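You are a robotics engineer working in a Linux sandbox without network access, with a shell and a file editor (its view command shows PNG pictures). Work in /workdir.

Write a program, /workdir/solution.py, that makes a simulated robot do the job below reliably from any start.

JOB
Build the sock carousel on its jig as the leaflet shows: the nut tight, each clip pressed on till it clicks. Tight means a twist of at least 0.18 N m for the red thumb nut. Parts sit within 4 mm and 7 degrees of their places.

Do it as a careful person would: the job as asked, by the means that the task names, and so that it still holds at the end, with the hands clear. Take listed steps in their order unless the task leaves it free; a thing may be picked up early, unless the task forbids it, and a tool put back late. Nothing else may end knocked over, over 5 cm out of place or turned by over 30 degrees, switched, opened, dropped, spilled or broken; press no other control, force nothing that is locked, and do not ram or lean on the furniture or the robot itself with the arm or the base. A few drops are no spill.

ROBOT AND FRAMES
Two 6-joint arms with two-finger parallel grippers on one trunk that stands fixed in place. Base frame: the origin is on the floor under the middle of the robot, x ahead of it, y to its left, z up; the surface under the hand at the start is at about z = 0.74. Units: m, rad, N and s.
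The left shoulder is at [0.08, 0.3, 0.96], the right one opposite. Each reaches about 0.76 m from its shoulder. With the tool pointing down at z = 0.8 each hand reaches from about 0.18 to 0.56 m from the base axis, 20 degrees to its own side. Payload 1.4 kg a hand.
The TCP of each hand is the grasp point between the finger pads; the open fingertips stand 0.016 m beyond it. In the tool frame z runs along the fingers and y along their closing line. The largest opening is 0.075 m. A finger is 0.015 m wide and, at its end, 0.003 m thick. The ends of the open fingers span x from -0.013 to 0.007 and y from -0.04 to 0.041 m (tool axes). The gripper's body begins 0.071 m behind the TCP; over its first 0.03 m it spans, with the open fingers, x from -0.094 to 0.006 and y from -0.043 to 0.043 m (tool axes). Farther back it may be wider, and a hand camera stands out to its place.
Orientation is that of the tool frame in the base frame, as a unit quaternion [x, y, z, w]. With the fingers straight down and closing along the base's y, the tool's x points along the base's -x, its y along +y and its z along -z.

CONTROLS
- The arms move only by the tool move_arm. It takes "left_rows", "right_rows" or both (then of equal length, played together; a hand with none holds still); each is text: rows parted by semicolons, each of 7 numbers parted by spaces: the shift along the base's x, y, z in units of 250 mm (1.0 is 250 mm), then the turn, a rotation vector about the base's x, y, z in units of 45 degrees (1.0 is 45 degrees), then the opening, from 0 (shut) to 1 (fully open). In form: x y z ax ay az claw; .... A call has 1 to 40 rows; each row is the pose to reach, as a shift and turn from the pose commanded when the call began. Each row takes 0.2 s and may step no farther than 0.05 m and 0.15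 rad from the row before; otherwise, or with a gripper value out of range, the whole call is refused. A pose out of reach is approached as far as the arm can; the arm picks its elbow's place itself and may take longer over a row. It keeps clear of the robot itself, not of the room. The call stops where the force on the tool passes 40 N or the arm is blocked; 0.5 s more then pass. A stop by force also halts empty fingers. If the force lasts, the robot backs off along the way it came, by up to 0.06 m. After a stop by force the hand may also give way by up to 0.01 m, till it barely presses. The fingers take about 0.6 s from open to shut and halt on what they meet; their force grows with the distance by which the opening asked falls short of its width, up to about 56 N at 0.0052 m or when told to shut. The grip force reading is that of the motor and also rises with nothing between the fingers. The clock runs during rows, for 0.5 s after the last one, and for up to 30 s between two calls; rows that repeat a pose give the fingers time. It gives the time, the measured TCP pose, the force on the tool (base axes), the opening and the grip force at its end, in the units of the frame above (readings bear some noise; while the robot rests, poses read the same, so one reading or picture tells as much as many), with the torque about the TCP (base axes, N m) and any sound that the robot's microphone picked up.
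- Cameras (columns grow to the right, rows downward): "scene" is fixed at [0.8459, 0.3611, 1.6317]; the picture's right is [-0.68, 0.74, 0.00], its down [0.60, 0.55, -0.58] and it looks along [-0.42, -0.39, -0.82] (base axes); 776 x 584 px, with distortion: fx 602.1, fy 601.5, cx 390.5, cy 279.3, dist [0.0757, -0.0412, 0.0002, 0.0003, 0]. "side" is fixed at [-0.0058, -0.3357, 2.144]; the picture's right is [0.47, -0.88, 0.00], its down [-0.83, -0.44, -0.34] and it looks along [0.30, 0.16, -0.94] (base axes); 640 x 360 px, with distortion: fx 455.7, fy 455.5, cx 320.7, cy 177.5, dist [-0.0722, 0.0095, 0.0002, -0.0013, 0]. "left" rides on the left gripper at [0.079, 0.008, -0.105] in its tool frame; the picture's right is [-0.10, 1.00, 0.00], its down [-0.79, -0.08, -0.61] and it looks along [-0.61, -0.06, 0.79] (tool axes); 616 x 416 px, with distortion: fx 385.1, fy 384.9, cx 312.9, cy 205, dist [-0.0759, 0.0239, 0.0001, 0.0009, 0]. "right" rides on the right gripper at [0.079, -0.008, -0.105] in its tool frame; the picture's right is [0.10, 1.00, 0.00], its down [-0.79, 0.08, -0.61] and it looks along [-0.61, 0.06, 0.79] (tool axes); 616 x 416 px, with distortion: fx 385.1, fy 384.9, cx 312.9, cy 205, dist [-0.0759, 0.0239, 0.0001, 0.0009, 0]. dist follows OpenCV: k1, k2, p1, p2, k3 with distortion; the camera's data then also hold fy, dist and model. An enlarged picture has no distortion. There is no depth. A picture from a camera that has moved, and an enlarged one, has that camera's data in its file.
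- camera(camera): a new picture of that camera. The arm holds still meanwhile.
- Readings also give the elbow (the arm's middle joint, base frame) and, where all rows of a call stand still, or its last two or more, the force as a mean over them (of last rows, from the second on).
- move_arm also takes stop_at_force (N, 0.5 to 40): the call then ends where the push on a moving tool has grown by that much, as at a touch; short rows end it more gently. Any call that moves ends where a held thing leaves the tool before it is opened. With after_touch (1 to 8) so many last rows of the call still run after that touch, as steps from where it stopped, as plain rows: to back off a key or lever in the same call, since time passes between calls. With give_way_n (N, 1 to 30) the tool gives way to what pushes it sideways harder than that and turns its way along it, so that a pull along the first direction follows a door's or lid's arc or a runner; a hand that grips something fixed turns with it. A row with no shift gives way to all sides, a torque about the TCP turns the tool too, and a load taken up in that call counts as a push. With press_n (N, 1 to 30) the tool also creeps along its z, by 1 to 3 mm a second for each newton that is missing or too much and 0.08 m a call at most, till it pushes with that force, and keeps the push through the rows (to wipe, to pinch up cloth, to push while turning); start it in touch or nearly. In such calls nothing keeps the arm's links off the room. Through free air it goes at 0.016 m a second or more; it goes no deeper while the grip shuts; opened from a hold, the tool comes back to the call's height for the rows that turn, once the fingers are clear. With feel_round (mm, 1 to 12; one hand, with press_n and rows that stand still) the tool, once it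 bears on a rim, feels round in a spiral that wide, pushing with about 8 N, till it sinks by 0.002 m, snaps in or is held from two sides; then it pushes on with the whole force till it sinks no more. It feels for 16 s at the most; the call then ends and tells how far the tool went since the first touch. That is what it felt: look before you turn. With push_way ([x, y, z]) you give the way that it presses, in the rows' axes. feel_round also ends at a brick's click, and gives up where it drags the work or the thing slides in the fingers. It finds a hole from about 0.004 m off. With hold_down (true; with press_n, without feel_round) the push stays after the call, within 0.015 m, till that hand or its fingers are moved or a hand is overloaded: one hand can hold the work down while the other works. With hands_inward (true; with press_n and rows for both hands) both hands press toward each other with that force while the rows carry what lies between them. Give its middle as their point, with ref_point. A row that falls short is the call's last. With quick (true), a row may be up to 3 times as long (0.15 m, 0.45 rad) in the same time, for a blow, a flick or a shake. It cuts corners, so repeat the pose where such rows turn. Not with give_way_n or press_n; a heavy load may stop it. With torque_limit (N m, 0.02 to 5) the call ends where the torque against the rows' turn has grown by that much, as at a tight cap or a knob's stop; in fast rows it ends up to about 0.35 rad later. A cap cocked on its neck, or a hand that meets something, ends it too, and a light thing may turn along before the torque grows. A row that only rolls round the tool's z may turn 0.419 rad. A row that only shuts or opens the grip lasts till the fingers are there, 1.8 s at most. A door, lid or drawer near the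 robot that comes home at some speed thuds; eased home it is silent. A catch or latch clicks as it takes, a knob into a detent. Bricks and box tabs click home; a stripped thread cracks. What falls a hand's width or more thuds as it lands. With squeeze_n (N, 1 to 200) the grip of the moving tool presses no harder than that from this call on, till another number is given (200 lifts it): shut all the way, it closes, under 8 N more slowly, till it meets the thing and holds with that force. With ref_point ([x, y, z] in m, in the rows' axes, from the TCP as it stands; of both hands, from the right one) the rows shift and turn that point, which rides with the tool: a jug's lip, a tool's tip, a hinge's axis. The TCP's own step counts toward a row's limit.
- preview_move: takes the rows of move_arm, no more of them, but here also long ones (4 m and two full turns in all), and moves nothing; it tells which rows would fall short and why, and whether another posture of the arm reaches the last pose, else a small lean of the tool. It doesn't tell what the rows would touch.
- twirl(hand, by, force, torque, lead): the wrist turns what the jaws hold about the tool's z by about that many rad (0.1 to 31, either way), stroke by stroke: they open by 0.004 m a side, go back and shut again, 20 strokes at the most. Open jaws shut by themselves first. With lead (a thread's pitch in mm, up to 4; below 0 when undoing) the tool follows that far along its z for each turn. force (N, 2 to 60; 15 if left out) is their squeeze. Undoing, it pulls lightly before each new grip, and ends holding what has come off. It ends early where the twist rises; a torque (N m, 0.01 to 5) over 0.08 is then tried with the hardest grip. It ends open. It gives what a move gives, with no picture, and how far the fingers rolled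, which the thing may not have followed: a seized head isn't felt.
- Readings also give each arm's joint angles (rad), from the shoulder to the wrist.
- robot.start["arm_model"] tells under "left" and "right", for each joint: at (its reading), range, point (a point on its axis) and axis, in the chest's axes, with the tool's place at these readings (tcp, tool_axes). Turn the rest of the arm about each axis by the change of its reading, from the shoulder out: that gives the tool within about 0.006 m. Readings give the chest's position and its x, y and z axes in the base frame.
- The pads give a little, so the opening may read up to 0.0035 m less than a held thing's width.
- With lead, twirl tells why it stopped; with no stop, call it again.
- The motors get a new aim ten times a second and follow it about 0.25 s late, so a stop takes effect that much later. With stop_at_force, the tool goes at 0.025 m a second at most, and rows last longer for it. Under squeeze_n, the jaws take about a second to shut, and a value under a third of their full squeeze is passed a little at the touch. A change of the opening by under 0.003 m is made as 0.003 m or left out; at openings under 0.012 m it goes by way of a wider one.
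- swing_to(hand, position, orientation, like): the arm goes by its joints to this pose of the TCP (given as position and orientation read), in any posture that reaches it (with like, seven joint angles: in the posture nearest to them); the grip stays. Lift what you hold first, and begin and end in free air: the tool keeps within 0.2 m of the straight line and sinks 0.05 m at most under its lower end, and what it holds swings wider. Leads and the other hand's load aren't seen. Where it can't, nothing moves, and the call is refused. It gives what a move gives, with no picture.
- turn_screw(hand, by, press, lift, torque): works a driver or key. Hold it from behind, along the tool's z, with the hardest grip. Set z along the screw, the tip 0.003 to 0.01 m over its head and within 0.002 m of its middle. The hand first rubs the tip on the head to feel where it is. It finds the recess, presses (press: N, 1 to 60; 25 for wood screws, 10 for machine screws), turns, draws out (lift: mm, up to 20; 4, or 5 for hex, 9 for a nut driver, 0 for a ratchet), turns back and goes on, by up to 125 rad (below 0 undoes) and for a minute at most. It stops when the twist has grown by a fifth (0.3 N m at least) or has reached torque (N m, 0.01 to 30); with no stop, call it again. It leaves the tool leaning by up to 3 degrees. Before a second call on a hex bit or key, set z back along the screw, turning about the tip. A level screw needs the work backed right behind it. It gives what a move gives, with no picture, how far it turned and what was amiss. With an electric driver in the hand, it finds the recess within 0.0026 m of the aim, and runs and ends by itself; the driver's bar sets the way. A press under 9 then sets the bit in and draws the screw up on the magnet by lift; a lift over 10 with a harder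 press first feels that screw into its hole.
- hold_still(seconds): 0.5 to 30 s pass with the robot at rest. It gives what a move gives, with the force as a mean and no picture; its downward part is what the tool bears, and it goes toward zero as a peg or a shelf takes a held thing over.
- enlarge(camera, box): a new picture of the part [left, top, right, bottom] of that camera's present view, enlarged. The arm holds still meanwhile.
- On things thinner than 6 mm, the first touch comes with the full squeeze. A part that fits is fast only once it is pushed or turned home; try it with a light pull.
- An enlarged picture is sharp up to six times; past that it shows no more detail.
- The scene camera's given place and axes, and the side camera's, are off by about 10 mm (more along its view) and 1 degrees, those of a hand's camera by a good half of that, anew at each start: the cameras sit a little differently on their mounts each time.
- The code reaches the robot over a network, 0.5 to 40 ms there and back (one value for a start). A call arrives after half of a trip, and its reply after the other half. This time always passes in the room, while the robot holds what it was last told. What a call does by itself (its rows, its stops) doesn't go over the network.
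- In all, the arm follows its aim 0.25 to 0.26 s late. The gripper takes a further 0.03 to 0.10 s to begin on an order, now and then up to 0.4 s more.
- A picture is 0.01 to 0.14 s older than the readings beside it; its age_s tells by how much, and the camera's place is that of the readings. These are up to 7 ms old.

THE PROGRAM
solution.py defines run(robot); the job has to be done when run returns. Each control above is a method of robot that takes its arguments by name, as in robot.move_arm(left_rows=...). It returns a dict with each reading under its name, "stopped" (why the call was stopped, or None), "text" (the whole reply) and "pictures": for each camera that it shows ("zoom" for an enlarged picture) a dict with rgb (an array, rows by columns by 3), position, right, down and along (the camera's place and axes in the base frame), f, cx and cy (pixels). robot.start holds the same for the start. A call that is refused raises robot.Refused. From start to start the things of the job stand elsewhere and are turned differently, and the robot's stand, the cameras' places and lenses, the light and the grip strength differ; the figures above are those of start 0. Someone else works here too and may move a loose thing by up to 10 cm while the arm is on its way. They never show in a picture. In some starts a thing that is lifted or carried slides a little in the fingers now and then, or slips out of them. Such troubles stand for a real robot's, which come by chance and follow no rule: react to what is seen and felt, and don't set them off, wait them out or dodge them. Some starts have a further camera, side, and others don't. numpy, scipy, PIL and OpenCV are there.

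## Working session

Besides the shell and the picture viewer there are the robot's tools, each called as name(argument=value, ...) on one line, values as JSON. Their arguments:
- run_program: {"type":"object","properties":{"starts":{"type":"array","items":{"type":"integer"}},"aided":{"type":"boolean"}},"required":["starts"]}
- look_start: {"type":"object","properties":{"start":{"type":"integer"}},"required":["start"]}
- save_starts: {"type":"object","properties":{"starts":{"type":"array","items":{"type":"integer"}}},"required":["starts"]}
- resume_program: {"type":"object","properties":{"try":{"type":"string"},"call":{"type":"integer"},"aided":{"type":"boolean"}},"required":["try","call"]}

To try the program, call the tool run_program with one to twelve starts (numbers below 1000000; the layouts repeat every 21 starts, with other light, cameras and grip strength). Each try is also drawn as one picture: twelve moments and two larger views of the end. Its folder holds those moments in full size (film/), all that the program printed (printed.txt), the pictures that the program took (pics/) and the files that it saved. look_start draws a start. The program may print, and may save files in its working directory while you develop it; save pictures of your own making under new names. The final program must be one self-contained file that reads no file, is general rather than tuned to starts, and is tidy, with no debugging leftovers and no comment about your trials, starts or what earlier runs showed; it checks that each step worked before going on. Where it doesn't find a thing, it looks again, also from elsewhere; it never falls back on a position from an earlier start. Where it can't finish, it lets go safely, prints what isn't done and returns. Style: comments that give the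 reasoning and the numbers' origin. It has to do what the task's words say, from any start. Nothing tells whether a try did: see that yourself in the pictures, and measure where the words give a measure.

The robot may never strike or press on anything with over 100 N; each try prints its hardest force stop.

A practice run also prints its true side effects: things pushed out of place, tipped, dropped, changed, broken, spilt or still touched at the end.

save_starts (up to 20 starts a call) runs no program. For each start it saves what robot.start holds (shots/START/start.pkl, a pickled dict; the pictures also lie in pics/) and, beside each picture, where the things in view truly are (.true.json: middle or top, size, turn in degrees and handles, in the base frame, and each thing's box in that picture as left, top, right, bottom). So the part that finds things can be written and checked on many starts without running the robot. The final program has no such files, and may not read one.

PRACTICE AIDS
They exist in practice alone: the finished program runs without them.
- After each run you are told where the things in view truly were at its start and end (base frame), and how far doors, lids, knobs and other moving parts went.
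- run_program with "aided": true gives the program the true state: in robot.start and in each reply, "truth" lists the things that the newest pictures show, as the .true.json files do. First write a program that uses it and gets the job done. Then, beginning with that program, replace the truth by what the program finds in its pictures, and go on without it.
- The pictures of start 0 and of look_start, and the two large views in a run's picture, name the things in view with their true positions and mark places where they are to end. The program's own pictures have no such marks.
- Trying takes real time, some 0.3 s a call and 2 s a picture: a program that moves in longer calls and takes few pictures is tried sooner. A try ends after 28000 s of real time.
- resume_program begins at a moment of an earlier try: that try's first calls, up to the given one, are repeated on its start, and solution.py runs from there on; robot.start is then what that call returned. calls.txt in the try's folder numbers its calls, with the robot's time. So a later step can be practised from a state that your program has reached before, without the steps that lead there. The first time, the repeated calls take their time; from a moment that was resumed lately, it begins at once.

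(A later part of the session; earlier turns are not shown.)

```bash
cd /workdir && cat src/80_plan.py
```

```text
# ---------------------------------------------------------------- choosing grasps

# The middle of a pad's contact, and the corners of a fingertip, in the tool's frame.
PAD = np.array([0.5, 0, 10]) * MM
TIP = np.array([(6.2, 0, 15.5), (-4.5, 0, 15.5), (-17.9, 0, 2.4)]) * MM
HOVER = 40 * MM


def lowest_tip(tool, opening):
    return apply(tool, TIP)[:, 2].min() - abs(tool[2, 1]) * (opening / 2 + 3 * MM)


def grips_on(kind, place, rough):
    """Where a part at rest can be taken: a point, a closing line and the width there (in the
    part's frame), the height that the fingertips stay above, a cost, and by how many degrees
    the closing line may be swivelled and tilted off that line. Rough grips are good enough to
    carry a part, but not to fit it."""
    floor = apply(place, kind.shape.corners)[:, 2].min()
    level = [axis for axis in (X, Y, Z) if abs((place[:3, :3] @ axis)[2]) < 0.5]
    round_about = [rot(Z * a) @ X for a in np.arange(0, 180, 15) * DEG]
    # A tilt has to leave the upper fingertip 2.5 mm under the part's top when the lower one is on the floor.
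    swivel, tilt = (45, 24) if rough else (0, 0)
    if kind.round:
        point, width, under, tilt = (8.5, 25.5, 4, tilt / 2) if kind is DISC else (11, 28, 3 if rough else 5, tilt * 2 / 3)
        return [(point * MM * Z, axis, width * MM, floor + under * MM, 0, 0, tilt) for axis in round_about]
    if kind is ARM:
        # Near the hole, the push on the pin has little lever to turn the arm in the fingers.
        spots = [(x, abs(x - 53) / 120) for x in (0, 22, 37, 66, 85, 110)] if rough else [(x, (x - 22) / 60) for x in (22, 29, 37, 66, 80)]
        return ([(np.array([x, 0, 5.5]) * MM, axis, (13.8 if axis is Y else 11) * MM, floor, cost, swivel, tilt)
                 for x, cost in spots for axis in level if axis is not X]
                + [(np.array([INNER_PEG, 0, 16]) * MM, axis, 5 * MM, floor + ARM_TOP * MM, 0.6, 0, 0) for axis in round_about if rough])
    if kind.stands(place):
        shares, tilt = ((0.5, 0), (0.62, 0.3)), 0
    else:
        shares = ((0.5, 0), (0.72, 0.1), (0.3, 0.1), (0.11, 0.3)) if rough else ((0.72, 0), (0.6, 0.15), (0.45, 0.4), (0.25, 0.7))
    return [(share * kind.high[2] * Z, axis, 2 * kind.high[0] - 1.5 * MM, floor, cost, swivel, tilt)
            for share, cost in shares for axis in level if axis is not Z] + [(kind.middle, Z, kind.high[2], floor, 0.4, 0, 0)] * (rough and level[-1] is Z)


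def grasps_of(kind, place, rough=False):
    """Grasps on a part, leaning about the closing line by any angle that may be of use. In the
    part's frame, tool is the hand's pose once the part is held, and before its pose as the fingers
    close; they differ where the fingers come askew and square the part between them."""
    place = kind.levelled(place)
    grasps, back = [], inv(place)
    for point, axis, width, floor, cost, most_swivel, most_tilt in grips_on(kind, place, rough):
        centre = apply(place, point)
        for way in (1, -1):
            line = way * place[:3, :3] @ axis
            upright, along = aimed(-Z + (Z @ line) * line, np.cross(line, -Z)), unit(np.cross(line, Z))
            for swivel, tilt in grid_of(*(np.unique(np.linspace(-most, most, 7)) * DEG for most in (most_swivel, most_tilt))):
                askew = pose(centre) @ turn(Z, swivel) @ turn(along, tilt) @ pose(-centre)
                # Coming askew, a 15 mm wide finger has to pass a corner of the part.
                span = (width + 15 * MM * abs(np.sin(swivel))) / np.cos(swivel) + 9 * MM * abs(np.sin(tilt))
                up = askew[:3, :3] @ Z
                for lean in np.arange(-48, 49, 6) * DEG:
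                    axes = rot(line * lean) @ upright
                    tool = pose(centre - axes @ PAD, axes)
                    before = askew @ tool
                    tool[2, 3] += max(floor + 1.5 * MM - lowest_tip(tool, 0), 0)
                    before[:3, 3] += up / up[2] * max(floor + 1.5 * MM - lowest_tip(before, (span + 8 * MM) * bool(tilt)), 0)
                    tool = back @ tool
                    # With the camera on the far side from an arm's hole, the fingers hide the pin.
                    blind = kind is ARM and tool[0, 0] > 0 and not rough
                    # The camera looks 35 degrees off the fingers; with more lean that way it sees the part edge on.
                    grazing = ramp(-lean, 20 * DEG, 48 * DEG)
                    grasps.append(SimpleNamespace(kind=kind, tool=tool, before=back @ before, width=width, span=span, lean=lean,
                                                  swivel=swivel, tilt=tilt, squared=back @ askew @ place,
                                                  cost=cost + 0.3 * lean ** 2 + 0.6 * (blind + grazing) + 1.2 * swivel ** 2 + 8 * tilt ** 2))
    return grasps


def with_margin(balls):
    """The farther a point is from the fingertips, the less exactly its place is known."""
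    return balls + np.outer(0.5 * MM + 0.05 * np.maximum(15 * MM - balls[:, 2], 0), [0, 0, 0, 1])


def backed(tool, distance):
    return tool @ shift(z=-distance)


class Planner(Finder):
    """Chooses a hand and a grasp that serve both to take a part and to put it in its place."""

    def effort(self, hand, tools):
        """How awkward poses are for an arm; the more so near one that has failed before."""
        cost = strain(self.calibration.rough_joints(hand.name, tools))
        for tool in (tool for other, tool in self.shunned if other is hand):
            near = np.linalg.norm(tools[..., :3, 3] - tool[:3, 3], axis=-1) < 15 * MM
            cost = cost + 1.0 * near * ((tools[..., :3, :3] * tool[:3, :3]).sum(axis=(-2, -1)) > 1 + 2 * np.cos(20 * DEG))
        return cost

    def room_for(self, hand, tools, balls, solids):
        """The least clearance of a hand and its arm over some poses, also from the arm itself."""
        tools = np.array(tools)
        postures = self.calibration.rough_joints(hand.name, tools)
        if not np.isfinite(strain(postures)).all():
            return -1.0
        balls = carried(tools, balls)
        return min(clearance(balls, solids).min(), clearance(arm_balls(hand.name, postures), solids).min() - 12 * MM,
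                   own_room(hand.name, postures, balls).min())

    def opening_for(self, hand, tool, width, solids):
        """The widest useful opening with which the fingers pass the neighbours on their way in
        or out, and the cost of the squeeze. None if there is no room."""
        way = [backed(tool, d * HOVER) for d in (0, 0.2, 0.5, 1)]
        for spare, cost in ((8, 0), (6, 0.1), (4, 0.4), (2.5, 1.0)):
            opening = width + 2 * spare * MM
            balls = with_margin(hand_balls(hand.name, opening))
            if self.room_for(hand, way, balls, solids) > 0:
                # What merely is under the fingertips doesn't count as near.
                near = clearance(carried(shift(z=3 * MM) @ tool, balls), solids)
                return opening, cost + 0.6 * float(1 - ramp(near, 0, 3 * MM))
        return None, np.inf

    def way_out(self, hand, tool, grasp, solids):
        """A shift that takes a gripped part clear: straight up, or else back along the fingers."""
        balls = np.vstack([with_margin(hand_balls(hand.name, grasp.width)), carried(inv(grasp.tool), grasp.kind.balls)])
        away = unit((tool[:3, 3] - self.jig[:3, 3]) * [1, 1, 0])
        for way in (Z, -tool[:3, 2], unit(Z + away), unit(Z + X), unit(0.5 * Z + away), unit(0.5 * Z + X)):
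            if self.room_for(hand, [pose(way * d * HOVER) @ tool for d in (0.3, 0.6, 1)], balls, solids) > -0.5 * MM:
                return way * HOVER
        return None

    def take_effort(self, hand, places, grasps):
        tools = np.asarray(places)[..., None, :, :] @ np.array([g.before for g in grasps])
        return self.effort(hand, tools) + self.effort(hand, backed(tools, HOVER)) + [g.cost for g in grasps]

    def rough_grasps(self, part):
        """The best few of the many rough grasps on a part for which a hand has room."""
        grasps, solids, chosen = grasps_of(part.kind, part.place, True), self.obstacles([part]), []
        # The part needs room to swing round, too; the first solids are the table and the robot.
        swung = part.place @ np.array([grasp.squared for grasp in grasps]) @ pose(part.kind.middle)
        balls = carried(pose(-part.kind.middle), part.kind.balls[::4])
        room = min(clearance(carried(part.place, part.kind.balls), solids[1:]), 0) - 2 * MM
        swings = clearance(carried(swung, balls), solids[1:]) > room
        for hand in self.hands.values():
            costs, found = np.where(swings, self.take_effort(hand, part.place, grasps), np.inf), []
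            order = np.argsort(costs)[:np.isfinite(costs).sum()]
            shut, wide = (with_margin(hand_balls(hand.name, opening))[::3] for opening in (0, WIDEST))
            for some in np.array_split(order, len(order) // 200 + 1) if len(order) else []:
                tools = part.place @ np.array([grasps[i].before for i in some])
                shares = np.array([(grasps[i].span + 5 * MM) / WIDEST for i in some])[:, None, None]
                free = clearance(carried(tools, shut + shares * (wide - shut)), solids, MM) > 0
                found += [grasps[i] for i, tool in zip(some[free], tools[free]) if self.opening_for(hand, tool, grasps[i].span, solids)[0]]
                if len(found) > 60:
                    break
            chosen += found
        return chosen

    def put_effort(self, hand, goals, grasps):
        tools = np.asarray(goals)[:, None] @ np.array([g.tool for g in grasps])
        # The wrist can turn the nut far only about the tool's own axis.
        askew = np.outer([goal[2, 3] > JIG_TOP for goal in goals], [g.kind is NUT and abs(g.lean) > DEG for g in grasps])
        return self.effort(hand, tools) + self.effort(hand, shift(z=HOVER) @ tools) + np.where(askew, np.inf, 0)

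    def plan(self, part, place, goals, prices=0.0, then=None, limit=5.0, grasps=None):
        """The cheapest way to take a part from a place to one of the goals, or None.

        prices are the goals' own costs. then(goal) gives the cost of what is to follow, where
        the price was only a first guess at it."""
        solids, grasps = self.obstacles([part]), grasps or grasps_of(part.kind, place)
        prices, options = np.broadcast_to(prices, len(goals)), []
        for hand in self.hands.values():
            first = self.take_effort(hand, place, grasps)
            some = np.flatnonzero(first < limit)
            if len(some):
                costs = first[some] + self.put_effort(hand, goals, [grasps[i] for i in some]) + prices[:, None]
                options += [(costs[j, i], hand, some[i], j) for j, i in np.argwhere(costs < limit)]
        options.sort(key=lambda option: option[0])
        takes, sequels, best, tried = {}, {}, None, 0
        for cost, hand, i, j in options:
            if cost >= limit - 0.1 or tried > (60 if best else 600):
                break
            grasp = grasps[i]
            if (hand, i) not in takes:
                opening, extra = self.opening_for(hand, place @ grasp.before, grasp.span, solids)
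                out = self.way_out(hand, place @ grasp.before, grasp, solids) if opening else None
                takes[hand, i] = opening, out, np.inf if out is None else extra + 0.3 * (1 - out[2] / HOVER)
            opening, out, extra = takes[hand, i]
            cost += extra
            if cost + sequels.get(j, 0) >= limit:
                continue
            tried += 1
            if self.room_for(hand, [shift(z=d * HOVER) @ goals[j] @ grasp.tool for d in (0, 0.4, 1)],
                             with_margin(hand_balls(hand.name, grasp.width)), solids) < 0:
                continue
            release, extra = self.opening_for(hand, goals[j] @ grasp.tool, grasp.width, solids)
            cost += extra / 2
            if then and cost < limit and j not in sequels:
                sequels[j] = max(then(goals[j]) - prices[j], 0)
            cost += sequels.get(j, 0)
            if cost < limit:
                limit = cost
                best = SimpleNamespace(cost=cost, hand=hand, part=part, place=place, grasp=grasp, opening=opening, out=out,
                                       goal=goals[j], release=release, final=then is None)
        return best

    def plan_via(self, part, stops, goals, rough=False):
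        """A plan to set a part down at one of the stops, from which it can be taken to a goal."""
        first = self.rough_grasps(part) if rough else grasps_of(part.kind, part.place)
        if not len(stops) or not len(goals) or not first:
            return None
        grasps = grasps_of(part.kind, stops[0])
        prices = np.min([self.take_effort(hand, stops, grasps) + self.put_effort(hand, goals, grasps).min(axis=0)
                         for hand in self.hands.values()], axis=(0, 2))

        def then(stop):
            sequel = self.plan(part, stop, goals)
            return sequel.cost if sequel else np.inf

        return self.plan(part, part.place, stops, prices, then, 8.0, first)

    def table_stops(self, part, rest=None):
        """Places on the bare table, well clear of everything, where a part can be laid."""
        kind, solids = part.kind, self.obstacles([part])[1:]
        rest = kind.nearest_rest(part.place) if rest is None else rest
        spots = grid_of(np.arange(0.26, 0.56, 0.04), np.arange(-0.56, 0.57, 0.04), [TABLE + 10 * MM])
        room = clearance(np.c_[spots, 0 * spots[:, 0]][:, None], solids, 0.1)
        spots = spots[(room > 0.035) & [self.on_table(s, 0.07) for s in spots]]
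        spots = spots[self.random.permutation(len(spots))[:40]]
        stops = np.array([on_table(x, y, yaw) @ rest for x, y, _ in spots for yaw in np.arange(0, 360, 30) * DEG]).reshape(-1, 4, 4)
        return stops[clearance(carried(stops, kind.balls), solids) > 0.022]

    def rim_stops(self, part):
        """Free places on the jig's rim, between the arms, where a clip can be stood up."""
        stops = np.array([self.jig @ turn(Z, (k + 0.5) * SLOT_TURN + aside * DEG) @ shift(r * MM) @ turn(Z, yaw * DEG)
                          for k in range(5) for r, aside in ((112, -10), (112, 10), (88, 0)) for yaw in range(0, 360, 15)])
        others = [s for other in self.parts if other is not part for s in other.solids()]
        return stops[clearance(carried(stops, part.kind.balls), others) > 12 * MM]
```

```bash
cd /workdir && cat src/60_hand.py src/70_cell.py
```

```text
# ---------------------------------------------------------------- moving a hand

WIDEST = 75 * MM


class Trouble(Exception):
    """A step didn't work; whoever catches this looks again and tries anew."""


class Lacking(Exception):
    """Something is missing without which the work can't go on."""


class Hand:
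    """One arm. Poses that go in and out are true ones; the calibration turns them into readings."""

    def __init__(self, robot, name, calibration):
        self.robot, self.name, self.calibration = robot, name, calibration
        self.q, self.trail, self.reply = None, np.zeros(6), None
        self.held = self.grip = None
        self.heard = ""
        self.note(robot.start)
        self.opening = self.width
        self.any_view = View(robot.start["pictures"][name], name)
        self.any_view.rgb = self.any_view.tones = None

    def note(self, reply):
        self.reply = reply
        self.read = pose(reply[self.name + "_position"], Rotation.from_quat(reply[self.name + "_orientation"]).as_matrix())
        q = inverse(self.name, self.read)
        if np.isnan(q).any():
            q = np.delete(reply[self.name + "_joint angles"], 2)
        if self.q is not None:
            # A joint that turns back takes up its slack within about 0.006 rad.
            self.trail = np.clip(self.trail + (q - self.q) / 0.003, -1, 1)
        self.q, self.width, self.heard = q, reply[self.name + "_grip_width"], self.heard + str(reply.get("heard", ""))
        self.force, self.torque = np.array(reply[self.name + "_wrist_force"]), np.array(reply[self.name + "_torque"])
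        return reply

    @property
    def tool(self):
        return self.calibration.tool(self.name, self.q, self.trail)

    def frame(self, points, margin):
        """The part of the camera's picture that shows some points, with a margin in metres round them."""
        view = self.any_view
        seen = apply(inv(self.tool @ self.calibration.mount(self.name)), points)
        uv = np.clip(view.pixels(seen), 0, view.size - 1)
        half = (np.ptp(uv, axis=0) / 2 + margin * view.f / seen[:, 2].mean()) / view.size
        half = np.clip(half.max(), 0.125, 0.49) * view.size
        middle = np.clip((uv.min(axis=0) + uv.max(axis=0)) / 2, half, view.size - 1 - half)
        return [*(middle - half), *(middle + half)]

    def zoom(self, points, margin):
        return self.look(self.frame(points, margin))

    def look(self, box=None):
        if box is None:
            view = View(self.robot.camera(camera=self.name)["pictures"][self.name], self.name)
        else:
            view = View(self.robot.enlarge(camera=self.name, box=[int(b) for b in box])["pictures"]["zoom"], self.name)
        q = inverse(self.name, view.given @ inv(MOUNT[self.name]))
        view.q = self.q if np.isnan(q).any() else q
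        view.terms = Calibration.terms(self.name, view.q, self.trail)
        view.pose, view.opening = self.calibration.camera(view), self.width
        return view

    def play(self, steps, **options):
        """Plays rows; a step is a shift and a turn from the pose commanded so far."""
        claw = np.clip(self.opening / WIDEST, 0, 1)
        rows = "; ".join(" ".join(f"{v:.6f}" for v in (*(s[:3] / 0.25), *(s[3:] / (45 * DEG)), claw)) for s in steps)
        reply = self.note(self.robot.move_arm(**{self.name + "_rows": rows}, **options))
        if self.held is not None and self.width < 1 * MM:
            raise Trouble(f"the {self.held.kind.name} slipped out of the fingers")
        if "out of reach" in reply["text"]:
            raise Trouble(f"the {self.name} arm can't reach a pose")
        return reply

    def slide(self, step, pace=0.03, rest=0, **options):
        """Moves straight by a step, pace metres to the row."""
        count = int(max(norm(step[:3]) / pace, norm(step[3:]) / 0.12)) + 1
        return self.play([step * min(k / count, 1) for k in range(1, count + rest + 1)], **options)

    def joints_for(self, tool, trail=np.zeros(6)):
        q = self.calibration.joints(self.name, tool, trail)
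        if np.isnan(q).any():
            raise Trouble("a pose is out of reach")
        return q

    def step_to(self, tool):
        """The step that brings the tool truly to a pose, with the slack that the joints take up."""
        here, there = self.calibration.rough_joints(self.name, np.array([self.tool, tool]))
        return gap(self.read, forward(self.name, self.joints_for(tool, np.clip(self.trail + np.nan_to_num(there - here) / 0.0008, -1, 1))))

    def settle(self, tool, within=1 * MM, pace=0.03, tries=4):
        """Goes straight to a pose, and makes up for what the soft joints leave undone."""
        for _ in range(tries):
            miss = gap(self.tool, tool)
            if norm(miss[:3]) < within and norm(miss[3:]) < 0.5 * DEG + within / 0.2:
                break
            if self.slide(self.step_to(tool), pace)["stopped"]:
                raise Trouble("the arm was stopped: " + str(self.reply["stopped"]))
        return gap(self.tool, tool)

    def sweep(self, postures):
        """Follows straight lines in joint angles through the postures."""
        path = np.vstack([np.linspace(a, b, int(np.abs(b - a).max() / 0.015) + 2)[1:]
                          for a, b in zip([self.q] + postures, postures)])
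        poses = [forward(self.name, q) for q in path]
        while poses:
            steps, last, origin = [], np.zeros(6), self.read
            # A row may step 0.05 m and 0.15 rad; the first and last ones are shorter, to ease the arm.
            while poses and len(steps) < 39 and norm(last[3:]) < 2.5:
                ease = 0.55 if not steps or len(poses) < 8 else 1.0
                step = gap(origin, poses.pop(0))
                while poses:
                    ahead = gap(origin, poses[0])
                    if norm((ahead - last)[:3]) > 0.048 * ease or norm((ahead - last)[3:]) > 0.145 * ease:
                        break
                    step = ahead
                    poses.pop(0)
                steps.append(step)
                last = step
            if self.play(steps)["stopped"]:
                raise Trouble("the arm was stopped: " + str(self.reply["stopped"]))

    def trace_path(self, tools, **options):
        """Moves through true poses, one to a row, the first being about where the tool is. Whatever
        push the hand exerts there is kept up on the way."""
        rough = self.calibration.rough_joints(self.name, np.array(tools))
        trails = np.vstack([self.trail, np.clip(np.diff(rough, axis=0) / 0.003, -1, 1)])
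        reads = [forward(self.name, self.joints_for(tool, trail)) for tool, trail in zip(tools, trails)]
        return self.play([gap(reads[0], read) for read in reads[1:]], **options)

    def open(self, opening, **options):
        self.opening = opening
        return self.play([np.zeros(6)], **options)

    def balls(self, opening=None):
        balls = hand_balls(self.name, max(self.width, self.opening) if opening is None else opening)
        return balls if self.held is None else np.vstack([balls, carried(self.grip, self.held.kind.balls)])

    def solids(self):
        """This arm as an obstacle to the other one."""
        balls = np.vstack([arm_balls(self.name, self.q), carried(self.tool, np.array([(-10, 0, -10, 45), (-44, 0, -70, 80), (85, 0, -112, 25)]) * MM),
                           np.c_[np.linspace(arm_base(self.name), chain(self.name, self.q)[1][2], 4), np.full(4, 0.05)]])
        return [Solid(pose(b[:3]), -np.full(3, b[3] / MM + 15), np.full(3, b[3] / MM + 15), True) for b in balls]


# ---------------------------------------------------------------- the work place

def aimed(z, x_hint):
    """Axes with this z, and x as near to the hint as can be."""
    z = unit(np.asarray(z, float))
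    x = unit(x_hint - (x_hint @ z) * z)
    return np.array([x, np.cross(z, x), z]).T


class Part:
    def __init__(self, kind, place):
        self.kind, self.place = kind, place
        self.fitted, self.sharp = False, 0.0

    @property
    def middle(self):
        return apply(self.place, self.kind.middle)

    def solids(self):
        return [s.at(self.place) for s in self.kind.solids]


class Cell:
    """The robot, and what it knows of the things on the table."""

    # Drawn in and turned outward, a hand is clear of the table and of the other arm's work.
    PARKED = np.array([-0.6, -0.25, 1.75, 1.3, np.pi / 2, 0])

    def __init__(self, robot):
        self.robot, self.calibration = robot, Calibration()
        self.hands = {name: Hand(robot, name, self.calibration) for name in SIDE}
        self.leaflet = self.board = self.table = self.hub = self.last_laid = None
        self.parts, self.last_seen = [], np.array([0.4, 0, TABLE])
        self.jig_known = self.surveyed = self.tight = False
        # The hand and the pose with which a part is being taken or fitted, and those with which that went wrong.
        self.attempt, self.shunned, self.fumbles = None, [], 0
        self.random = np.random.default_rng(0)

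    @property
    def jig(self):
        return self.calibration.jig

    def other(self, hand):
        return self.hands["left" if hand.name == "right" else "right"]

    def obstacles(self, without=()):
        solids = [TABLE_SOLID] + TRUNK_SOLIDS
        for place, pieces in ((self.jig if self.jig_known else None, JIG_SOLIDS), (self.leaflet, LEAFLET_SOLIDS), (self.board, BOARD_SOLIDS),
                              (self.table, WALL_SOLIDS)):
            solids += [s.at(place) for s in pieces if place is not None]
        held = [hand.held for hand in self.hands.values()]
        return solids + [s for part in self.parts if part not in held and part not in without for s in part.solids()]

    def room_at(self, hand, postures, balls, solids):
        """The clearance of an arm in each posture."""
        tools = np.array([self.calibration.tool(hand.name, q) for q in postures])
        postures, balls = np.array(postures), carried(tools, balls)
        return np.minimum(clearance(np.concatenate([balls, arm_balls(hand.name, postures)], axis=1), solids),
                          own_room(hand.name, postures, balls) + 10 * MM)

    def route(self, hand, goal, margin):
        """Postures to pass on the way to goal, or None. An end may have less room than the
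        margin; the way then has to gain room as it leaves that end."""
        balls, solids = hand.balls(), self.obstacles() + self.other(hand).solids()
        ends = np.minimum(self.room_at(hand, [hand.q, goal], balls, solids), margin) - 1.5 * MM

        def free(a, b):
            path = np.linspace(a, b, int(np.abs(b - a).max() / 0.04) + 3)
            need = np.minimum(ends[0] + 0.05 * np.abs(path - hand.q).max(axis=1), ends[1] + 0.05 * np.abs(path - goal).max(axis=1))
            return np.all(self.room_at(hand, path, balls, solids) >= np.minimum(need, margin))

        def raised(q, height, way=Z):
            high = inverse(hand.name, pose(height * way) @ forward(hand.name, q))
            return high if np.isfinite(strain(high)) else drawn_in(q, height / 0.3)

        def drawn_in(q, share):
            return q + share * (np.r_[q[0], 0.1, 1.5, 1.3, q[4:]] - q)

        def arches(a, b):
            yield [b]
            for lifted, amounts in ((raised, (0.04, 0.09, 0.15)), (drawn_in, (0.5, 1))):
                for amount in amounts:
                    first, last = lifted(a, amount), lifted(b, amount)
                    yield from ([lifted((a + b) / 2, amount), b], [first, b], [last, b], [first, last, b])
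            for _ in range(10):
                between = self.random.uniform(np.minimum(a, b), np.maximum(a, b))
                yield [raised(a, 0.06), drawn_in(between, self.random.random()), raised(b, 0.06), b]

        def doorway(q):
            """The roomiest of some postures that can be had straight from one in a narrow place."""
            near = [q] + [raised(q, self.random.uniform(0.03, 0.09), unit(self.random.normal(size=3) + Z)) for _ in range(30)]
            return next((near[k] for k in np.argsort(-self.room_at(hand, near, balls, solids)) if free(q, near[k])), q)

        def ways():
            yield from arches(hand.q, goal)
            for _ in range(2):
                first, last = doorway(hand.q), doorway(goal)
                yield from ([first] + way + [goal] for way in arches(first, last))

        return next((way for way in ways() if all(free(a, b) for a, b in zip([hand.q] + way, way))), None)

    def travel(self, hand, goal, margin=15 * MM):
        """Takes a hand to a posture through free air; the other one makes room first."""
        other = self.other(hand)
        if goal is not self.PARKED and np.abs(other.q - self.PARKED).max() > 0.2:
            self.travel(other, self.PARKED)
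        way = self.route(hand, goal, margin) or self.route(hand, goal, margin / 2) or self.route(hand, goal, 2 * MM)
        if way is None:
            raise Trouble(f"no free way for the {hand.name} arm")
        hand.sweep(way)

    def fixed_views(self):
        views = []
        for name in self.robot.start["pictures"]:
            if name not in SIDE:
                view = View(self.robot.camera(camera=name)["pictures"][name], name)
                view.pose = self.calibration.camera(view)
                views.append(view)
        return views

    # ------------------------------------------------------------ finding the jig, and calibrating on it

    def blockers(self, view, without=()):
        """What may stand between a camera and a thing, in the camera's frame."""
        back = inv(view.pose)
        things = [(part.kind.shape, back @ part.place, 1.5 * MM) for part in self.parts
                  if part not in without and view.inside(view.project(part.middle), -150)
                  and all(part is not hand.held for hand in self.hands.values())]
        if view.camera in SIDE:
            hand, own = self.hands[view.camera], inv(self.calibration.mount(view.camera))
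            things.append((hand_shape(view.opening), own, 1.2 * MM))
            if hand.held is not None and hand.held not in without:
                things.append((hand.held.kind.shape, own @ hand.grip, 2 * MM))
        return things

    def sight_fingers(self, view):
        """The fingers in a hand's own picture tell where its camera sits."""
        shape = Shape(fingers(view.opening, 4))
        shape.sharp[:] = False
        seen = inv(self.calibration.mount(view.camera))
        offset, _ = Edges(view, shape, seen, spacing=3).best_shift(28)
        seen = nudge(seen, np.r_[offset / view.f * 0.12, 0, 0, 0, 0])
        x, covariance, (score,) = fit_edges([(view, shape, lambda x: nudge(seen, x), ())], [5 * MM] * 3 + [1 * DEG] * 3, (14, 9, 5, 3))
        if score > 0.45:
            self.calibration.add(view, "hand", nudge(seen, x), covariance + np.diag([0.3 * MM] * 3 + [0.3 * DEG] * 3) ** 2)
            view.pose = self.calibration.camera(view)
        return score > 0.45

    def sight_jig(self, view):
        """Fits the jig to a view, and adds that to the calibration. Tells whether it was seen."""
        seen, unsure = self.calibration.expect(view, "jig")
        blockers = self.blockers(view)
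        doubt = np.sqrt(unsure[0, 0] + unsure[1, 1]) / seen[2, 3] * view.f
        hub = HUB if not any(part.fitted for part in self.parts) else None
        if doubt > 6:
            offset, _ = Edges(view, RIM, seen, blockers).best_shift(int(min(3.5 * doubt, 130)))
            moved = np.r_[(view.pixels(seen[:3, 3]) + offset - view.centre) / view.f, 1]
            seen = pose(rotation=rot(np.cross(unit(seen[:3, 3]), unit(moved)))) @ seen
            x, _, _ = fit_edges([(view, RIM, lambda x: nudge(seen, x), blockers)], [0.01, 0.01, 0.02, 0.07, 0.07, 0.07], (24, 16, 10, 5))
            seen = nudge(seen, x)
        if hub and (doubt > 6 or np.trace(unsure[3:, 3:]) > (2 * DEG) ** 2):
            turns = np.arange(-36, 36, 3) * DEG
            scores = [Edges(view, hub, seen @ turn(Z, a), blockers, 2.5).best_shift(3)[1] for a in turns]
            seen = seen @ turn(Z, turns[np.argmax(scores)])
        targets = [(view, shape, lambda x: nudge(seen, x), blockers) for shape in (RIM, hub) if shape]
        x, covariance, scores = fit_edges(targets, [5 * MM] * 3 + [3 * DEG] * 3, (8, 5, 3))
        if scores[0] < 0.3 or scores[-1] < 0.25:
            return False
        self.calibration.add(view, "jig", nudge(seen, x), covariance)
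        view.pose = self.calibration.camera(view)
        return True

    def viewpoints(self, hand, point, distances, count):
        """Random postures from which a hand's camera has a point just above its fingertips."""
        tools = []
        for _ in range(count):
            lean = rot(np.r_[self.random.uniform(-0.8, 0.8, 2), 0])
            axes = lean @ rot(Z * self.random.uniform(-np.pi, np.pi)) @ DOWN
            camera = pose(rotation=axes) @ self.calibration.mount(hand.name)
            ray = unit(np.array([self.random.uniform(-0.2, 0.2), self.random.uniform(-0.3, -0.2), 1]))
            tools.append(pose(point - apply(camera, ray * self.random.uniform(*distances)), axes))
        postures = self.calibration.rough_joints(hand.name, np.array(tools))
        return postures[strain(postures) < 0.8]

    def calibrate(self, hand, count=8):
        """Looks at the jig from the postures that teach most about this arm. Returns the views."""
        solids = self.obstacles()
        postures = self.viewpoints(hand, self.jig[:3, 3], (0.2, 0.42), 1500)[:150]
        room = self.room_at(hand, postures, hand_balls(hand.name, WIDEST), solids)
        views = []
        for q in postures[room > 0.035]:
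            view = SimpleNamespace(camera=hand.name, q=q, terms=Calibration.terms(hand.name, q, np.zeros(6)))
            camera = self.calibration.camera(view)
            view.steep, view.distance = -unit(self.jig[:3, 3] - camera[:3, 3])[2], norm(self.jig[:3, 3] - camera[:3, 3])
            if view.steep > 0.55:
                views.append(view)
        seen, own, taken = 0, 0, []

        def worth(view):
            if seen == 0:
                return view.steep - 3 * abs(view.distance - 0.3) - 0.1 * np.abs(view.q - hand.q).max()
            _, rates, noise = self.calibration.predict(view, "jig")
            noise = noise + np.diag([1.5 * MM] * 3 + [0.6 * DEG] * 3) ** 2 * view.distance ** 2
            gain = np.linalg.slogdet(np.eye(6) + np.linalg.solve(noise, rates @ self.calibration.covariance @ rates.T))[1]
            return gain - 0.15 * gain * np.abs(view.q - hand.q).max()

        for _ in range(2 * count):
            if seen == count or not views:
                break
            goal = views.pop(int(np.argmax([worth(v) for v in views]))).q
            hand.opening = (WIDEST, 45 * MM)[min(own, 1)]
            self.travel(hand, goal, 30 * MM)
            view = hand.look()
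            if own < 2:
                own += self.sight_fingers(view)
            seen += self.sight_jig(view)
            taken.append(view)
        if seen < 3:
            raise Trouble(f"the {hand.name} camera doesn't find the jig")
        return taken

    def locate_jig(self):
        """Finds the jig roughly: in the first pictures, then with the arms out of the way, then
        with the hands' cameras from several places."""
        views = [View(picture, name) for name, picture in self.robot.start["pictures"].items()]
        for hand in self.hands.values():
            self.travel(hand, self.PARKED)
        fixed = self.fixed_views()
        finds = [find_rim(view) for view in views + fixed]
        for name, azimuth in (("left", 0.4), ("right", 0.4), ("left", -0.1), ("right", -0.1), ("left", 0.8), ("right", 0.8)):
            # The board and the floor score up to about 0.4.
            if max(score for _, score in finds) > 0.55:
                break
            self.travel(self.hands[name], np.array([azimuth, 0, 1.3, 1.3, np.pi / 2, 0]))
            finds.append(find_rim(self.hands[name].look()))
        middle, score = max(finds, key=lambda find: find[1])
        if score < 0.45:
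            raise Trouble("the jig isn't to be seen")
        self.calibration.jig_guess, self.jig_known = pose(middle), True
        self.leaflet, _ = find_leaflet(fixed, middle)
```

```bash
cd /workdir && cat src/75_parts.py
```

```text
# ---------------------------------------------------------------- finding the parts

def colour_map(view, colour):
    """How surely each pixel has a part's colour, from 0 to 1. The limits lie midway between the
    parts' tints and those of the table and the wood, in light and in shadow."""
    light, red, yellow = view.tones.transpose(2, 0, 1)
    if colour == "green":
        return ramp(-red, 0.12, 0.26) * ramp(yellow, -0.15, -0.03)
    if colour == "blue":
        return ramp(-yellow, 0.12, 0.26) * ramp(-red, 0.08, 0.2)
    if colour == "red":
        return ramp(red - 0.6 * yellow, 0.22, 0.4)
    if colour == "yellow":
        return ramp(yellow - 1.25 * red, 0.25, 0.42) * ramp(red, -0.12, -0.02) * ramp(yellow, 0.3, 0.45)
    return ramp(-np.hypot(red, yellow), -0.3, -0.2) * ramp(light, 4.3, 4.7)


def silhouette(view, shape, place, grow=0):
    mask = np.zeros(view.rgb.shape[:2], np.uint8)
    for piece in shape.pieces:
        seen = apply(inv(view.pose) @ place, piece)
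        if seen[:, 2].min() > 0.005:
            cv2.fillConvexPoly(mask, cv2.convexHull(np.clip(view.pixels(seen), -3e4, 3e4).round().astype(np.int32)), 1)
    return cv2.dilate(mask, np.ones((2 * grow + 1, 2 * grow + 1), np.uint8)) > 0


def level_moves(kind, place):
    """A lattice of small shifts and turns of a part on a level top, in the part's own axes."""
    steps = np.arange(-9, 9.1, 1.5) * MM
    if kind.round or kind.stands(place):
        return grid_of(steps, steps, *[[0]] * 4) @ both(place)
    yaws = np.arange(-4, 5) * 2 * MM / (kind.high - kind.middle).max()
    along = rot(Z * heading(place[:3, :3] @ kind.length))
    return grid_of(np.arange(-13.5, 14, 1.5) * MM, steps[1:-1], [0], [0], [0], yaws) @ both(along.T @ place[:3, :3])


class Finder(Cell):
    """Keeps the list of parts in step with what the pictures show."""

    def on_jig(self, spots):
        return (spots[..., 2] > JIG_TOP - 20 * MM) & (np.linalg.norm((spots - self.jig[:3, 3])[..., :2], axis=-1) < 0.135)

    def support(self, spots, inset=0.0):
        """The height of what a thing lies on, at a spot or many."""
        on_board = np.all(np.abs(apply(inv(self.board), spots)[..., :2]) < BOARD.corners.max(axis=0)[:2] - inset, axis=-1)
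        return np.where(self.on_jig(spots), JIG_TOP, TABLE + BOARD_TOP * MM * on_board)

    def uneven(self, spot):
        """Whether a part with its middle here could lean on the board's edge, on a peg or on an arm."""
        x, y, _ = apply(inv(self.board), spot)
        return abs(x) < 0.175 and abs(y) < 0.094 or self.on_jig(spot)

    def screens(self, view):
        """The big things that may hide a part from a camera, in the room's frame; the jig comes first."""
        things = [(RIM, self.jig), (STAND, self.jig), (LEAFLET, self.leaflet), (SHELF, np.eye(4))]
        if view.camera in SIDE:
            things.append((hand_shape(view.opening), view.pose @ inv(self.calibration.mount(view.camera))))
        return things

    def fit_part(self, view, kind, guess, spread, schedule, without=(), roam=False):
        """Lays a part on the edges of a view. spread is given for a shift and a turn about its
        middle, in the guess's own axes. Returns its place and how well it fits, from 0 to 1."""
        centre, back, eye = guess @ pose(kind.middle), pose(-kind.middle), inv(view.pose)
        blockers = self.blockers(view, without) + [(RIM, eye @ self.jig, 1 * MM)] * int(centre[2, 3] < JIG_TOP - 20 * MM)
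        target = (view, kind.shape, lambda x: eye @ centre @ twist(x) @ back, blockers)
        if roam:
            centre = centre @ twist(search_edges([target], level_moves(kind, guess), 1.5 * MM))
        if not kind.round and not kind.stands(guess):
            # The long edges tell nothing about the place along them: that is searched for.
            centre = centre @ twist(fit_edges([target], spread, schedule[:2], spacing=3.0)[0])
            centre = centre @ twist(search_edges([target], np.outer(np.arange(-14, 15) * MM, np.r_[kind.length, 0, 0, 0]), MM))
            schedule = schedule[1:]
        x, _, (score,) = fit_edges([target], spread, schedule, spacing=3.0)
        place = centre @ twist(x) @ back
        return place, score + self.evidence(view, kind, place)

    def evidence(self, view, kind, place):
        """What the faces of a part add to the score of its edges."""
        if kind is ARM:
            # An arm's two ends differ in little else than the hole, which is darker than all round it by
            # 0.7 or more; a peg's shaded side is so by 0.55 at most.
            points = apply(place, np.array([(x, y, ARM_TOP) for x, y in ((0, 0), (6, 0), (-6, 0), (0, 5.3), (0, -5.3))]) * MM)
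            if place[2, 2] < 0.8 or not self.in_sight(view, points, 2).all():
                return 0.0
            light = sample(view.tones, view.project(points)[:, None])[:, 0, 0]
            return 0.2 * float(ramp(light[1:].min() - light[0], 0.45, 0.75)) - 0.1
        total, eye = 0.0, unit(apply(inv(place), view.pose[:3, 3]) - kind.middle)
        for normal, across, sign in ((X, Y, -1), (Y, X, 1)) if kind in CLIPS else ():
            # A clip's flat faces are plain, while its sides show the gap between the jaws.
            grid = grid_of(np.linspace(0.33, 0.8, 12) * kind.high[2], np.linspace(-0.5, 0.5, 9) * kind.high[0])
            points = apply(place, grid[:, :1] * Z + grid[:, 1:] * across + np.sign(eye @ normal) * normal * 0.88 * kind.high[0])
            rows = self.in_sight(view, points, 2).reshape(12, 9).all(axis=1)
            if rows.sum() > 3:
                tones = sample(view.tones, view.project(points).reshape(12, 9, 2)[rows])
                busy = ramp(np.median(np.linalg.norm(np.ptp(tones, axis=1), axis=1)), 0.12, 0.4)
                total += 0.08 * sign * (2 * busy - 1) * ramp(abs(eye @ normal), 0.25, 0.5)
        return float(total)

    def propped(self, view, kind, place):
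        """The ways in which a part that looks like this may lie on or against something 12 mm high,
        as the board and the arms are: level or pitched, and nearer or farther along the line of sight."""
        middle = apply(place, kind.middle)
        ray, length = unit(middle - view.pose[:3, 3]), place[:3, :3] @ kind.length
        ground = (JIG_TOP if self.on_jig(middle) else TABLE) + apply(kind.rests[0], kind.middle)[2]
        poses = [(0, 0), (6, 0), (12, 0)] + [(rise, way * pitch) for rise, pitch in ((6, 12), (9, 24), (16, 12)) for way in (1, -1) if kind in CLIPS]
        for rise, pitch in poses:
            # Turned about this axis, its length keeps its direction in the picture.
            axis = unit(np.cross(ray, length))
            axes = min((rot(axis * a) @ place[:3, :3] for a in np.arange(-45, 46) * DEG),
                       key=lambda axes: abs((axes @ kind.length)[2] - np.sin(pitch * DEG)))
            level = kind.levelled(pose(rotation=axes))[:3, :3]
            axes = level if kind.round else rot(np.cross(level @ kind.length, axes @ kind.length)) @ level
            yield pose(middle + ray * (ground + rise * MM - middle[2]) / min(ray[2], -0.3), axes) @ pose(-kind.middle)

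    def grounded(self, view, kind, place):
        """A part's size in a picture tells its distance only to some 5 mm. This slides it along the
        line of sight to the nearest place where it touches what is under it."""
        ray, slides = unit(apply(place, kind.middle) - view.pose[:3, 3]), np.arange(-8, 14, 0.5) * MM
        points = apply(place, kind.balls[:, :3]) + slides[:, None, None] * ray
        above = (points[..., 2] - self.support(points, 2.5 * MM)).min(axis=1)
        return pose(ray * slides[np.argmin((above / (1.5 * MM)) ** 2 + (slides / (5 * MM)) ** 2)]) @ place

    def resting_spread(self, kind, place, height=1.2):
        """How far a fit may take a part from a resting place, in the part's axes."""
        leaning = not kind.stands(place) and self.uneven(apply(place, kind.middle))
        room = np.diag([4 * MM, 4 * MM, (5 if leaning else height) * MM] + [(8 if leaning else 0.7) * DEG] * 2 + [(0.01 if kind.round else 10) * DEG]) ** 2
        return both(place.T) @ room @ both(place)

    def colour_share(self, view, kind, place, colours=None):
        """The share of a part's body that is in sight, and how much of that has its colour."""
        points = apply(place, kind.body)
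        shown = self.in_sight(view, points, 3)
        colours = colour_map(view, kind.colour).astype(np.float32) if colours is None else colours
        return shown.mean(), sample(colours, view.project(points[shown])[:, None]).mean() if shown.any() else 0.0

    def settle_on(self, view, kind, spot, yaw):
        """The resting place near a spot and heading, either way round, that fits a view best."""
        fits = []
        for rest in kind.rests:
            for flip in (0,) if kind.round else (0, np.pi):
                guess = pose((*spot[:2], self.support(spot)), rot(Z * (yaw + flip))) @ rest
                fits.append(self.fit_part(view, kind, guess, self.resting_spread(kind, guess), view.reaches(spot, (4, 2.5, 1.2, 0))))
        place, score = max(fits, key=lambda fit: fit[1])
        return self.grounded(view, kind, place) if self.uneven(spot) else place, score

    def blob_guesses(self, view, kind, colours, unknown):
        """Spots and headings at which a part's body would cover its colour best, blob by blob."""
        count, labels, stats, centres = cv2.connectedComponentsWithStats((colours > 0.5).astype(np.uint8))
        height = apply(kind.rests[0], kind.middle)[2]
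        flat = apply(kind.rests[0], kind.body)
        length, width = np.ptp(apply(kind.rests[0], kind.shape.corners), axis=0)[:2] / 2
        around = np.array([(x, y * (width + 5 * MM), height) for x in np.linspace(-length, length, 8) for y in (1, -1)]
                          + [(x * (length + 4 * MM), y * width / 2, height) for x in (1, -1) for y in (-1, -0.3, 0.3, 1)])
        for k in 1 + np.argsort(-stats[1:, 4]):
            spot = view.on_level(centres[k], JIG_TOP + height)
            high = norm((spot - self.jig[:3, 3])[:2]) < 0.126
            spot = spot if high else view.on_level(centres[k], TABLE + height)
            scale = view.f / norm(spot - view.pose[:3, 3])
            if view.rays(centres[k])[2] > -0.4 or not self.on_table(spot) or stats[k, 4] < 1.1 * length * width * scale ** 2:
                continue
            pixels = np.argwhere(labels == k)[:, ::-1]
            spots = view.on_level(pixels[self.random.integers(len(pixels), size=250)], self.support(spot) + height) - height * Z
            best, maybe = None, colours + 0.5 * unknown[int(high)]
            for yaw in [0] if kind.round else np.arange(0, 180, 5) * DEG:
                inner, outer = (view.project(spots[:, None] + p @ rot(Z * yaw).T) for p in (flat, around))
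                score = sample(maybe, inner).mean(axis=1) - 0.6 * sample(colours, outer).mean(axis=1)
                if best is None or score.max() > best[0]:
                    best = score.max(), spots[score.argmax()], yaw
            if best[0] > 0.4:
                yield best[1:]

    def disc_guesses(self, view, colours):
        """The white disc hardly stands out from the table; its dark hole does."""
        cell = 1.5 * MM
        xs, ys = np.arange(-0.26, 0.4, cell), np.arange(-0.65, 0.7, cell)
        spots = apply(self.table, grid_of(xs, ys, [12 * MM])).reshape(len(xs), len(ys), 3)
        uv = np.clip(view.project(spots), -9, 9999)
        light, plain = sample(view.tones, uv)[..., 0], (sample(colours, uv) * view.inside(uv)).astype(np.float32)
        radius = np.hypot(*np.mgrid[-16:17, -16:17]) * cell / MM

        def mean(image, inner, outer):
            ring = ((radius >= inner) & (radius < outer)).astype(np.float32)
            return cv2.filter2D(image, -1, ring / ring.sum())

        score = (mean(light, 6.5, 10.5) - mean(light, 0, 3.5)) * (mean(plain, 7, 22) > 0.85)
        for _ in range(3):
            i, j = np.unravel_index(score.argmax(), score.shape)
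            if score[i, j] > 0.12 and self.in_sight(view, spots[i, j][None])[0]:
                yield spots[i, j] - 12 * MM * Z, 0.0
            score[max(i - 12, 0):i + 13, max(j - 12, 0):j + 13] = 0

    def observe(self, view):
        """Drops the loose parts that a view shows to be gone, finds anew those that it shows
        better than any view before, and adds those that are new."""
        masks = [silhouette(view, shape, place, 2) for shape, place in self.screens(view)]
        hidden = np.any(masks[2:], axis=0)
        for kind in KINDS:
            if len(self.fitted(kind)) == kind.count:
                continue
            colours = (colour_map(view, kind.colour) * ~hidden).astype(np.float32)
            # What can't be seen of a part on the table, and of one on the jig.
            unknown = [(mask * (1 - colours)).astype(np.float32) for mask in (np.any(masks, axis=0), hidden)]
            doubted = []
            for part in self.loose(kind):
                distance = norm(part.middle - view.pose[:3, 3])
                shown, colour = self.colour_share(view, kind, part.place, colours)
                if shown > 0.5 and distance < 0.6 and (colour < 0.3 or shown ** 2 * view.f / distance > 1.1 * part.sharp):
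                    self.parts.remove(part)
                    doubted.append((part, colour))
            for part in self.parts:
                if part.kind is kind:
                    colours[silhouette(view, kind.shape, part.place, 3)] = 0
            found = []
            for _ in range(3):
                guesses = self.disc_guesses(view, colours) if kind is DISC else self.blob_guesses(view, kind, colours, unknown)
                added = [part for part in (self.add_part(view, kind, colours, *guess) for guess in guesses) if part]
                for part in added:
                    colours[silhouette(view, kind.shape, part.place, 3)] = 0
                found += added
                if not added or kind.count == 1:
                    break
            for part, colour in doubted:
                again = min(found, key=lambda p: norm(p.middle - part.middle), default=None)
                if again and norm(again.middle - part.middle) < 25 * MM:
                    found.remove(again)
                    part.place, part.sharp = again.place, again.sharp
                    self.parts[self.parts.index(again)] = part
                elif colour > 0.3 and kind is not DISC and not self.overlaps(part):
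                    self.parts.append(part)
        self.trace("seen", view, [(p.kind.shape, p.place) for p in self.parts], [len(self.loose(k)) for k in KINDS])

    def overlaps(self, part):
        """Whether a part would fill the same room as a known one of its kind."""
        body = apply(part.place, part.kind.body)
        return any((solid.distance(body) < 1 * MM).mean() > 0.2 for other in self.parts if other.kind is part.kind for solid in other.solids())

    def add_part(self, view, kind, colours, spot, yaw):
        distance = norm(spot - view.pose[:3, 3])
        if distance > 0.62:
            return None
        place, score = self.settle_on(view, kind, spot, yaw)
        part = Part(kind, place)
        shown, colour = self.colour_share(view, kind, place, colours)
        if self.overlaps(part) or shown < (0.3 if kind is ARM else 0.55) or colour < 0.55 or score < 0.25:
            return None
        part.sharp = shown ** 2 * view.f / distance
        self.parts.append(part)
        return part

    def loose(self, kind):
        held = [hand.held for hand in self.hands.values()]
        return [part for part in self.parts if part.kind is kind and not part.fitted and part not in held]

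    def fitted(self, kind):
        return [part for part in self.parts if part.kind is kind and part.fitted]

    def on_table(self, spot, margin=-0.02):
        x, y, _ = apply(inv(self.table), spot)
        return -0.235 + margin < x < 0.43 - margin and abs(y) < 0.7 - margin

    def in_sight(self, view, spots, border=12):
        """Which spots a view shows, with no finger, jig, leaflet or shelf before them."""
        shown = view.inside(view.project(spots), border) & (apply(inv(view.pose), spots)[:, 2] > 0.05)
        for shape, place in self.screens(view):
            shown[shown] = ~shape.hides(apply(inv(place), view.pose[:3, 3]), apply(inv(place), spots[shown]), 1 * MM)
        return shown

    # ------------------------------------------------------------ looking about

    def outlook(self, hand, q, opening=0.0):
        """The view, without a picture, that a hand's camera would have in a posture."""
        view = copy.copy(hand.any_view)
        view.q, view.opening, view.pose = q, opening, self.calibration.tool(hand.name, q) @ self.calibration.mount(hand.name)
        return view

    def outlooks(self, hand, aims, distances, each):
        """Views to be had from free postures in which a hand's camera looks at one of the aims."""
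        postures = np.vstack([self.viewpoints(hand, aim, distances, 12 * each)[:each] for aim in aims])
        if len(postures):
            postures = postures[self.room_at(hand, postures, hand_balls(hand.name, 0), self.obstacles()) > 0.035]
        return [self.outlook(hand, q) for q in postures]

    def look_from(self, view):
        hand = self.hands[view.camera]
        hand.opening = 0.0
        self.travel(hand, view.q, 30 * MM)
        return hand.look()

    def spots(self, xs, ys):
        """Spots 2 cm apart, in a part of the table's frame, where something could lie in view."""
        spots = apply(self.table, grid_of(np.arange(*xs, 0.02), np.arange(*ys, 0.02), [6 * MM]))
        spots[np.linalg.norm((spots - self.jig[:3, 3])[:, :2], axis=1) < 0.12, 2] = JIG_TOP + 6 * MM
        ahead, aside, _ = apply(inv(self.leaflet), spots).T
        return spots[((ahead < 0) | (np.abs(aside) > 0.22)) & ((spots[:, 0] > 0.15) | (np.abs(spots[:, 1]) > 0.44))]

    def tour(self, spots, weights=1.0):
        """Yields pictures that look down on the spots from about 0.35 m, till all are seen."""
        views = [view for hand in self.hands.values()
                 for view in self.outlooks(hand, spots[self.random.integers(len(spots), size=50)], (0.3, 0.45), 3)]
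        for view in views:
            rays = spots - view.pose[:3, 3]
            distance = np.linalg.norm(rays, axis=1)
            view.shown = self.in_sight(view, spots, 25) & (distance < 0.56) & (-rays[:, 2] > 0.62 * distance)
        todo = np.ones(len(spots), bool)
        while views := [view for view in views if (view.shown & todo).sum() >= 5]:
            view = max(views, key=lambda v: ((v.shown & todo) * weights).sum() / (2 + np.abs(v.q - self.hands[v.camera].q).max()))
            yield self.look_from(view)
            todo &= ~view.shown

    def close_up(self, points, landmarks=None):
        """A picture from above, and from near by, that shows as many of the points as can be."""
        middle = points.mean(axis=0)
        views = [view for hand in self.hands.values() for view in self.outlooks(hand, [middle], (0.2, 0.42), 60)]
        if not views:
            raise Trouble("a place can't be looked at")

        def worth(view):
            ray = middle - view.pose[:3, 3]
            return (8 * self.in_sight(view, points).mean() + (landmarks is not None and self.in_sight(view, landmarks).mean())
                    - 3 * unit(ray)[2] - 2 * norm(ray) - 0.2 * np.abs(view.q - self.hands[view.camera].q).max())

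        return self.look_from(max(views, key=worth))

    def survey(self):
        """Calibrates both arms on the jig, and finds all that lies round it."""
        self.locate_jig()
        views = []
        for hand in sorted(self.hands.values(), key=lambda hand: norm(arm_base(hand.name) - self.jig[:3, 3])):
            views += self.calibrate(hand)
            self.travel(hand, self.PARKED)
        fixed = self.fixed_views()
        for view in fixed:
            self.sight_jig(view)
        for view in fixed + views:
            view.pose = self.calibration.camera(view)
        self.leaflet, a = find_leaflet(fixed, self.jig[:3, 3])
        self.place_board(fixed + views[::2])
        views = list(self.tour(self.spots((-0.23, 0.32), (-0.48, 0.57))))
        self.place_board(fixed + [view for view in views if self.in_sight(view, apply(self.board, BOARD.corners)).mean() > 0.4])
        self.trace("fixed", fixed[0], [(LEAFLET, self.leaflet), (BOARD, self.board), (RIM, self.jig)], a, self.jig[:3, 3] / MM, (inv(self.table) @ self.board)[:2, 3] / MM)
        while views:
            self.observe(views.pop(0))
        self.hub, self.surveyed = self.jig, True

    def place_board(self, views):
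        """The board lies square to the table, and so tells how that is turned."""
        self.board, _ = find_board(views, self.jig[:3, 3])
        self.table = pose((*self.jig[:2, 3], TABLE), self.board[:3, :3])

    def search(self, kind, radius, wanted):
        """Looks about, first round the place where a part was last seen, till that many of its kind are known."""
        spots = self.spots((-0.23, 0.43), (-0.68, 0.69))
        distances = np.linalg.norm((spots - self.last_seen)[:, :2], axis=1)
        near = distances < max(radius, np.sort(distances)[50])
        views = self.tour(spots[near], 0.02 + np.exp(-(distances[near] / 0.15) ** 2))
        while sum(part.kind is kind for part in self.parts) < wanted and (view := next(views, None)):
            self.observe(view)

    def find(self, kind):
        for _ in range(3):
            if not self.loose(kind):
                self.search(kind, np.inf, len(self.fitted(kind)) + 1)
        if not self.loose(kind):
            raise Lacking(f"no further {kind.name} is to be found")
```

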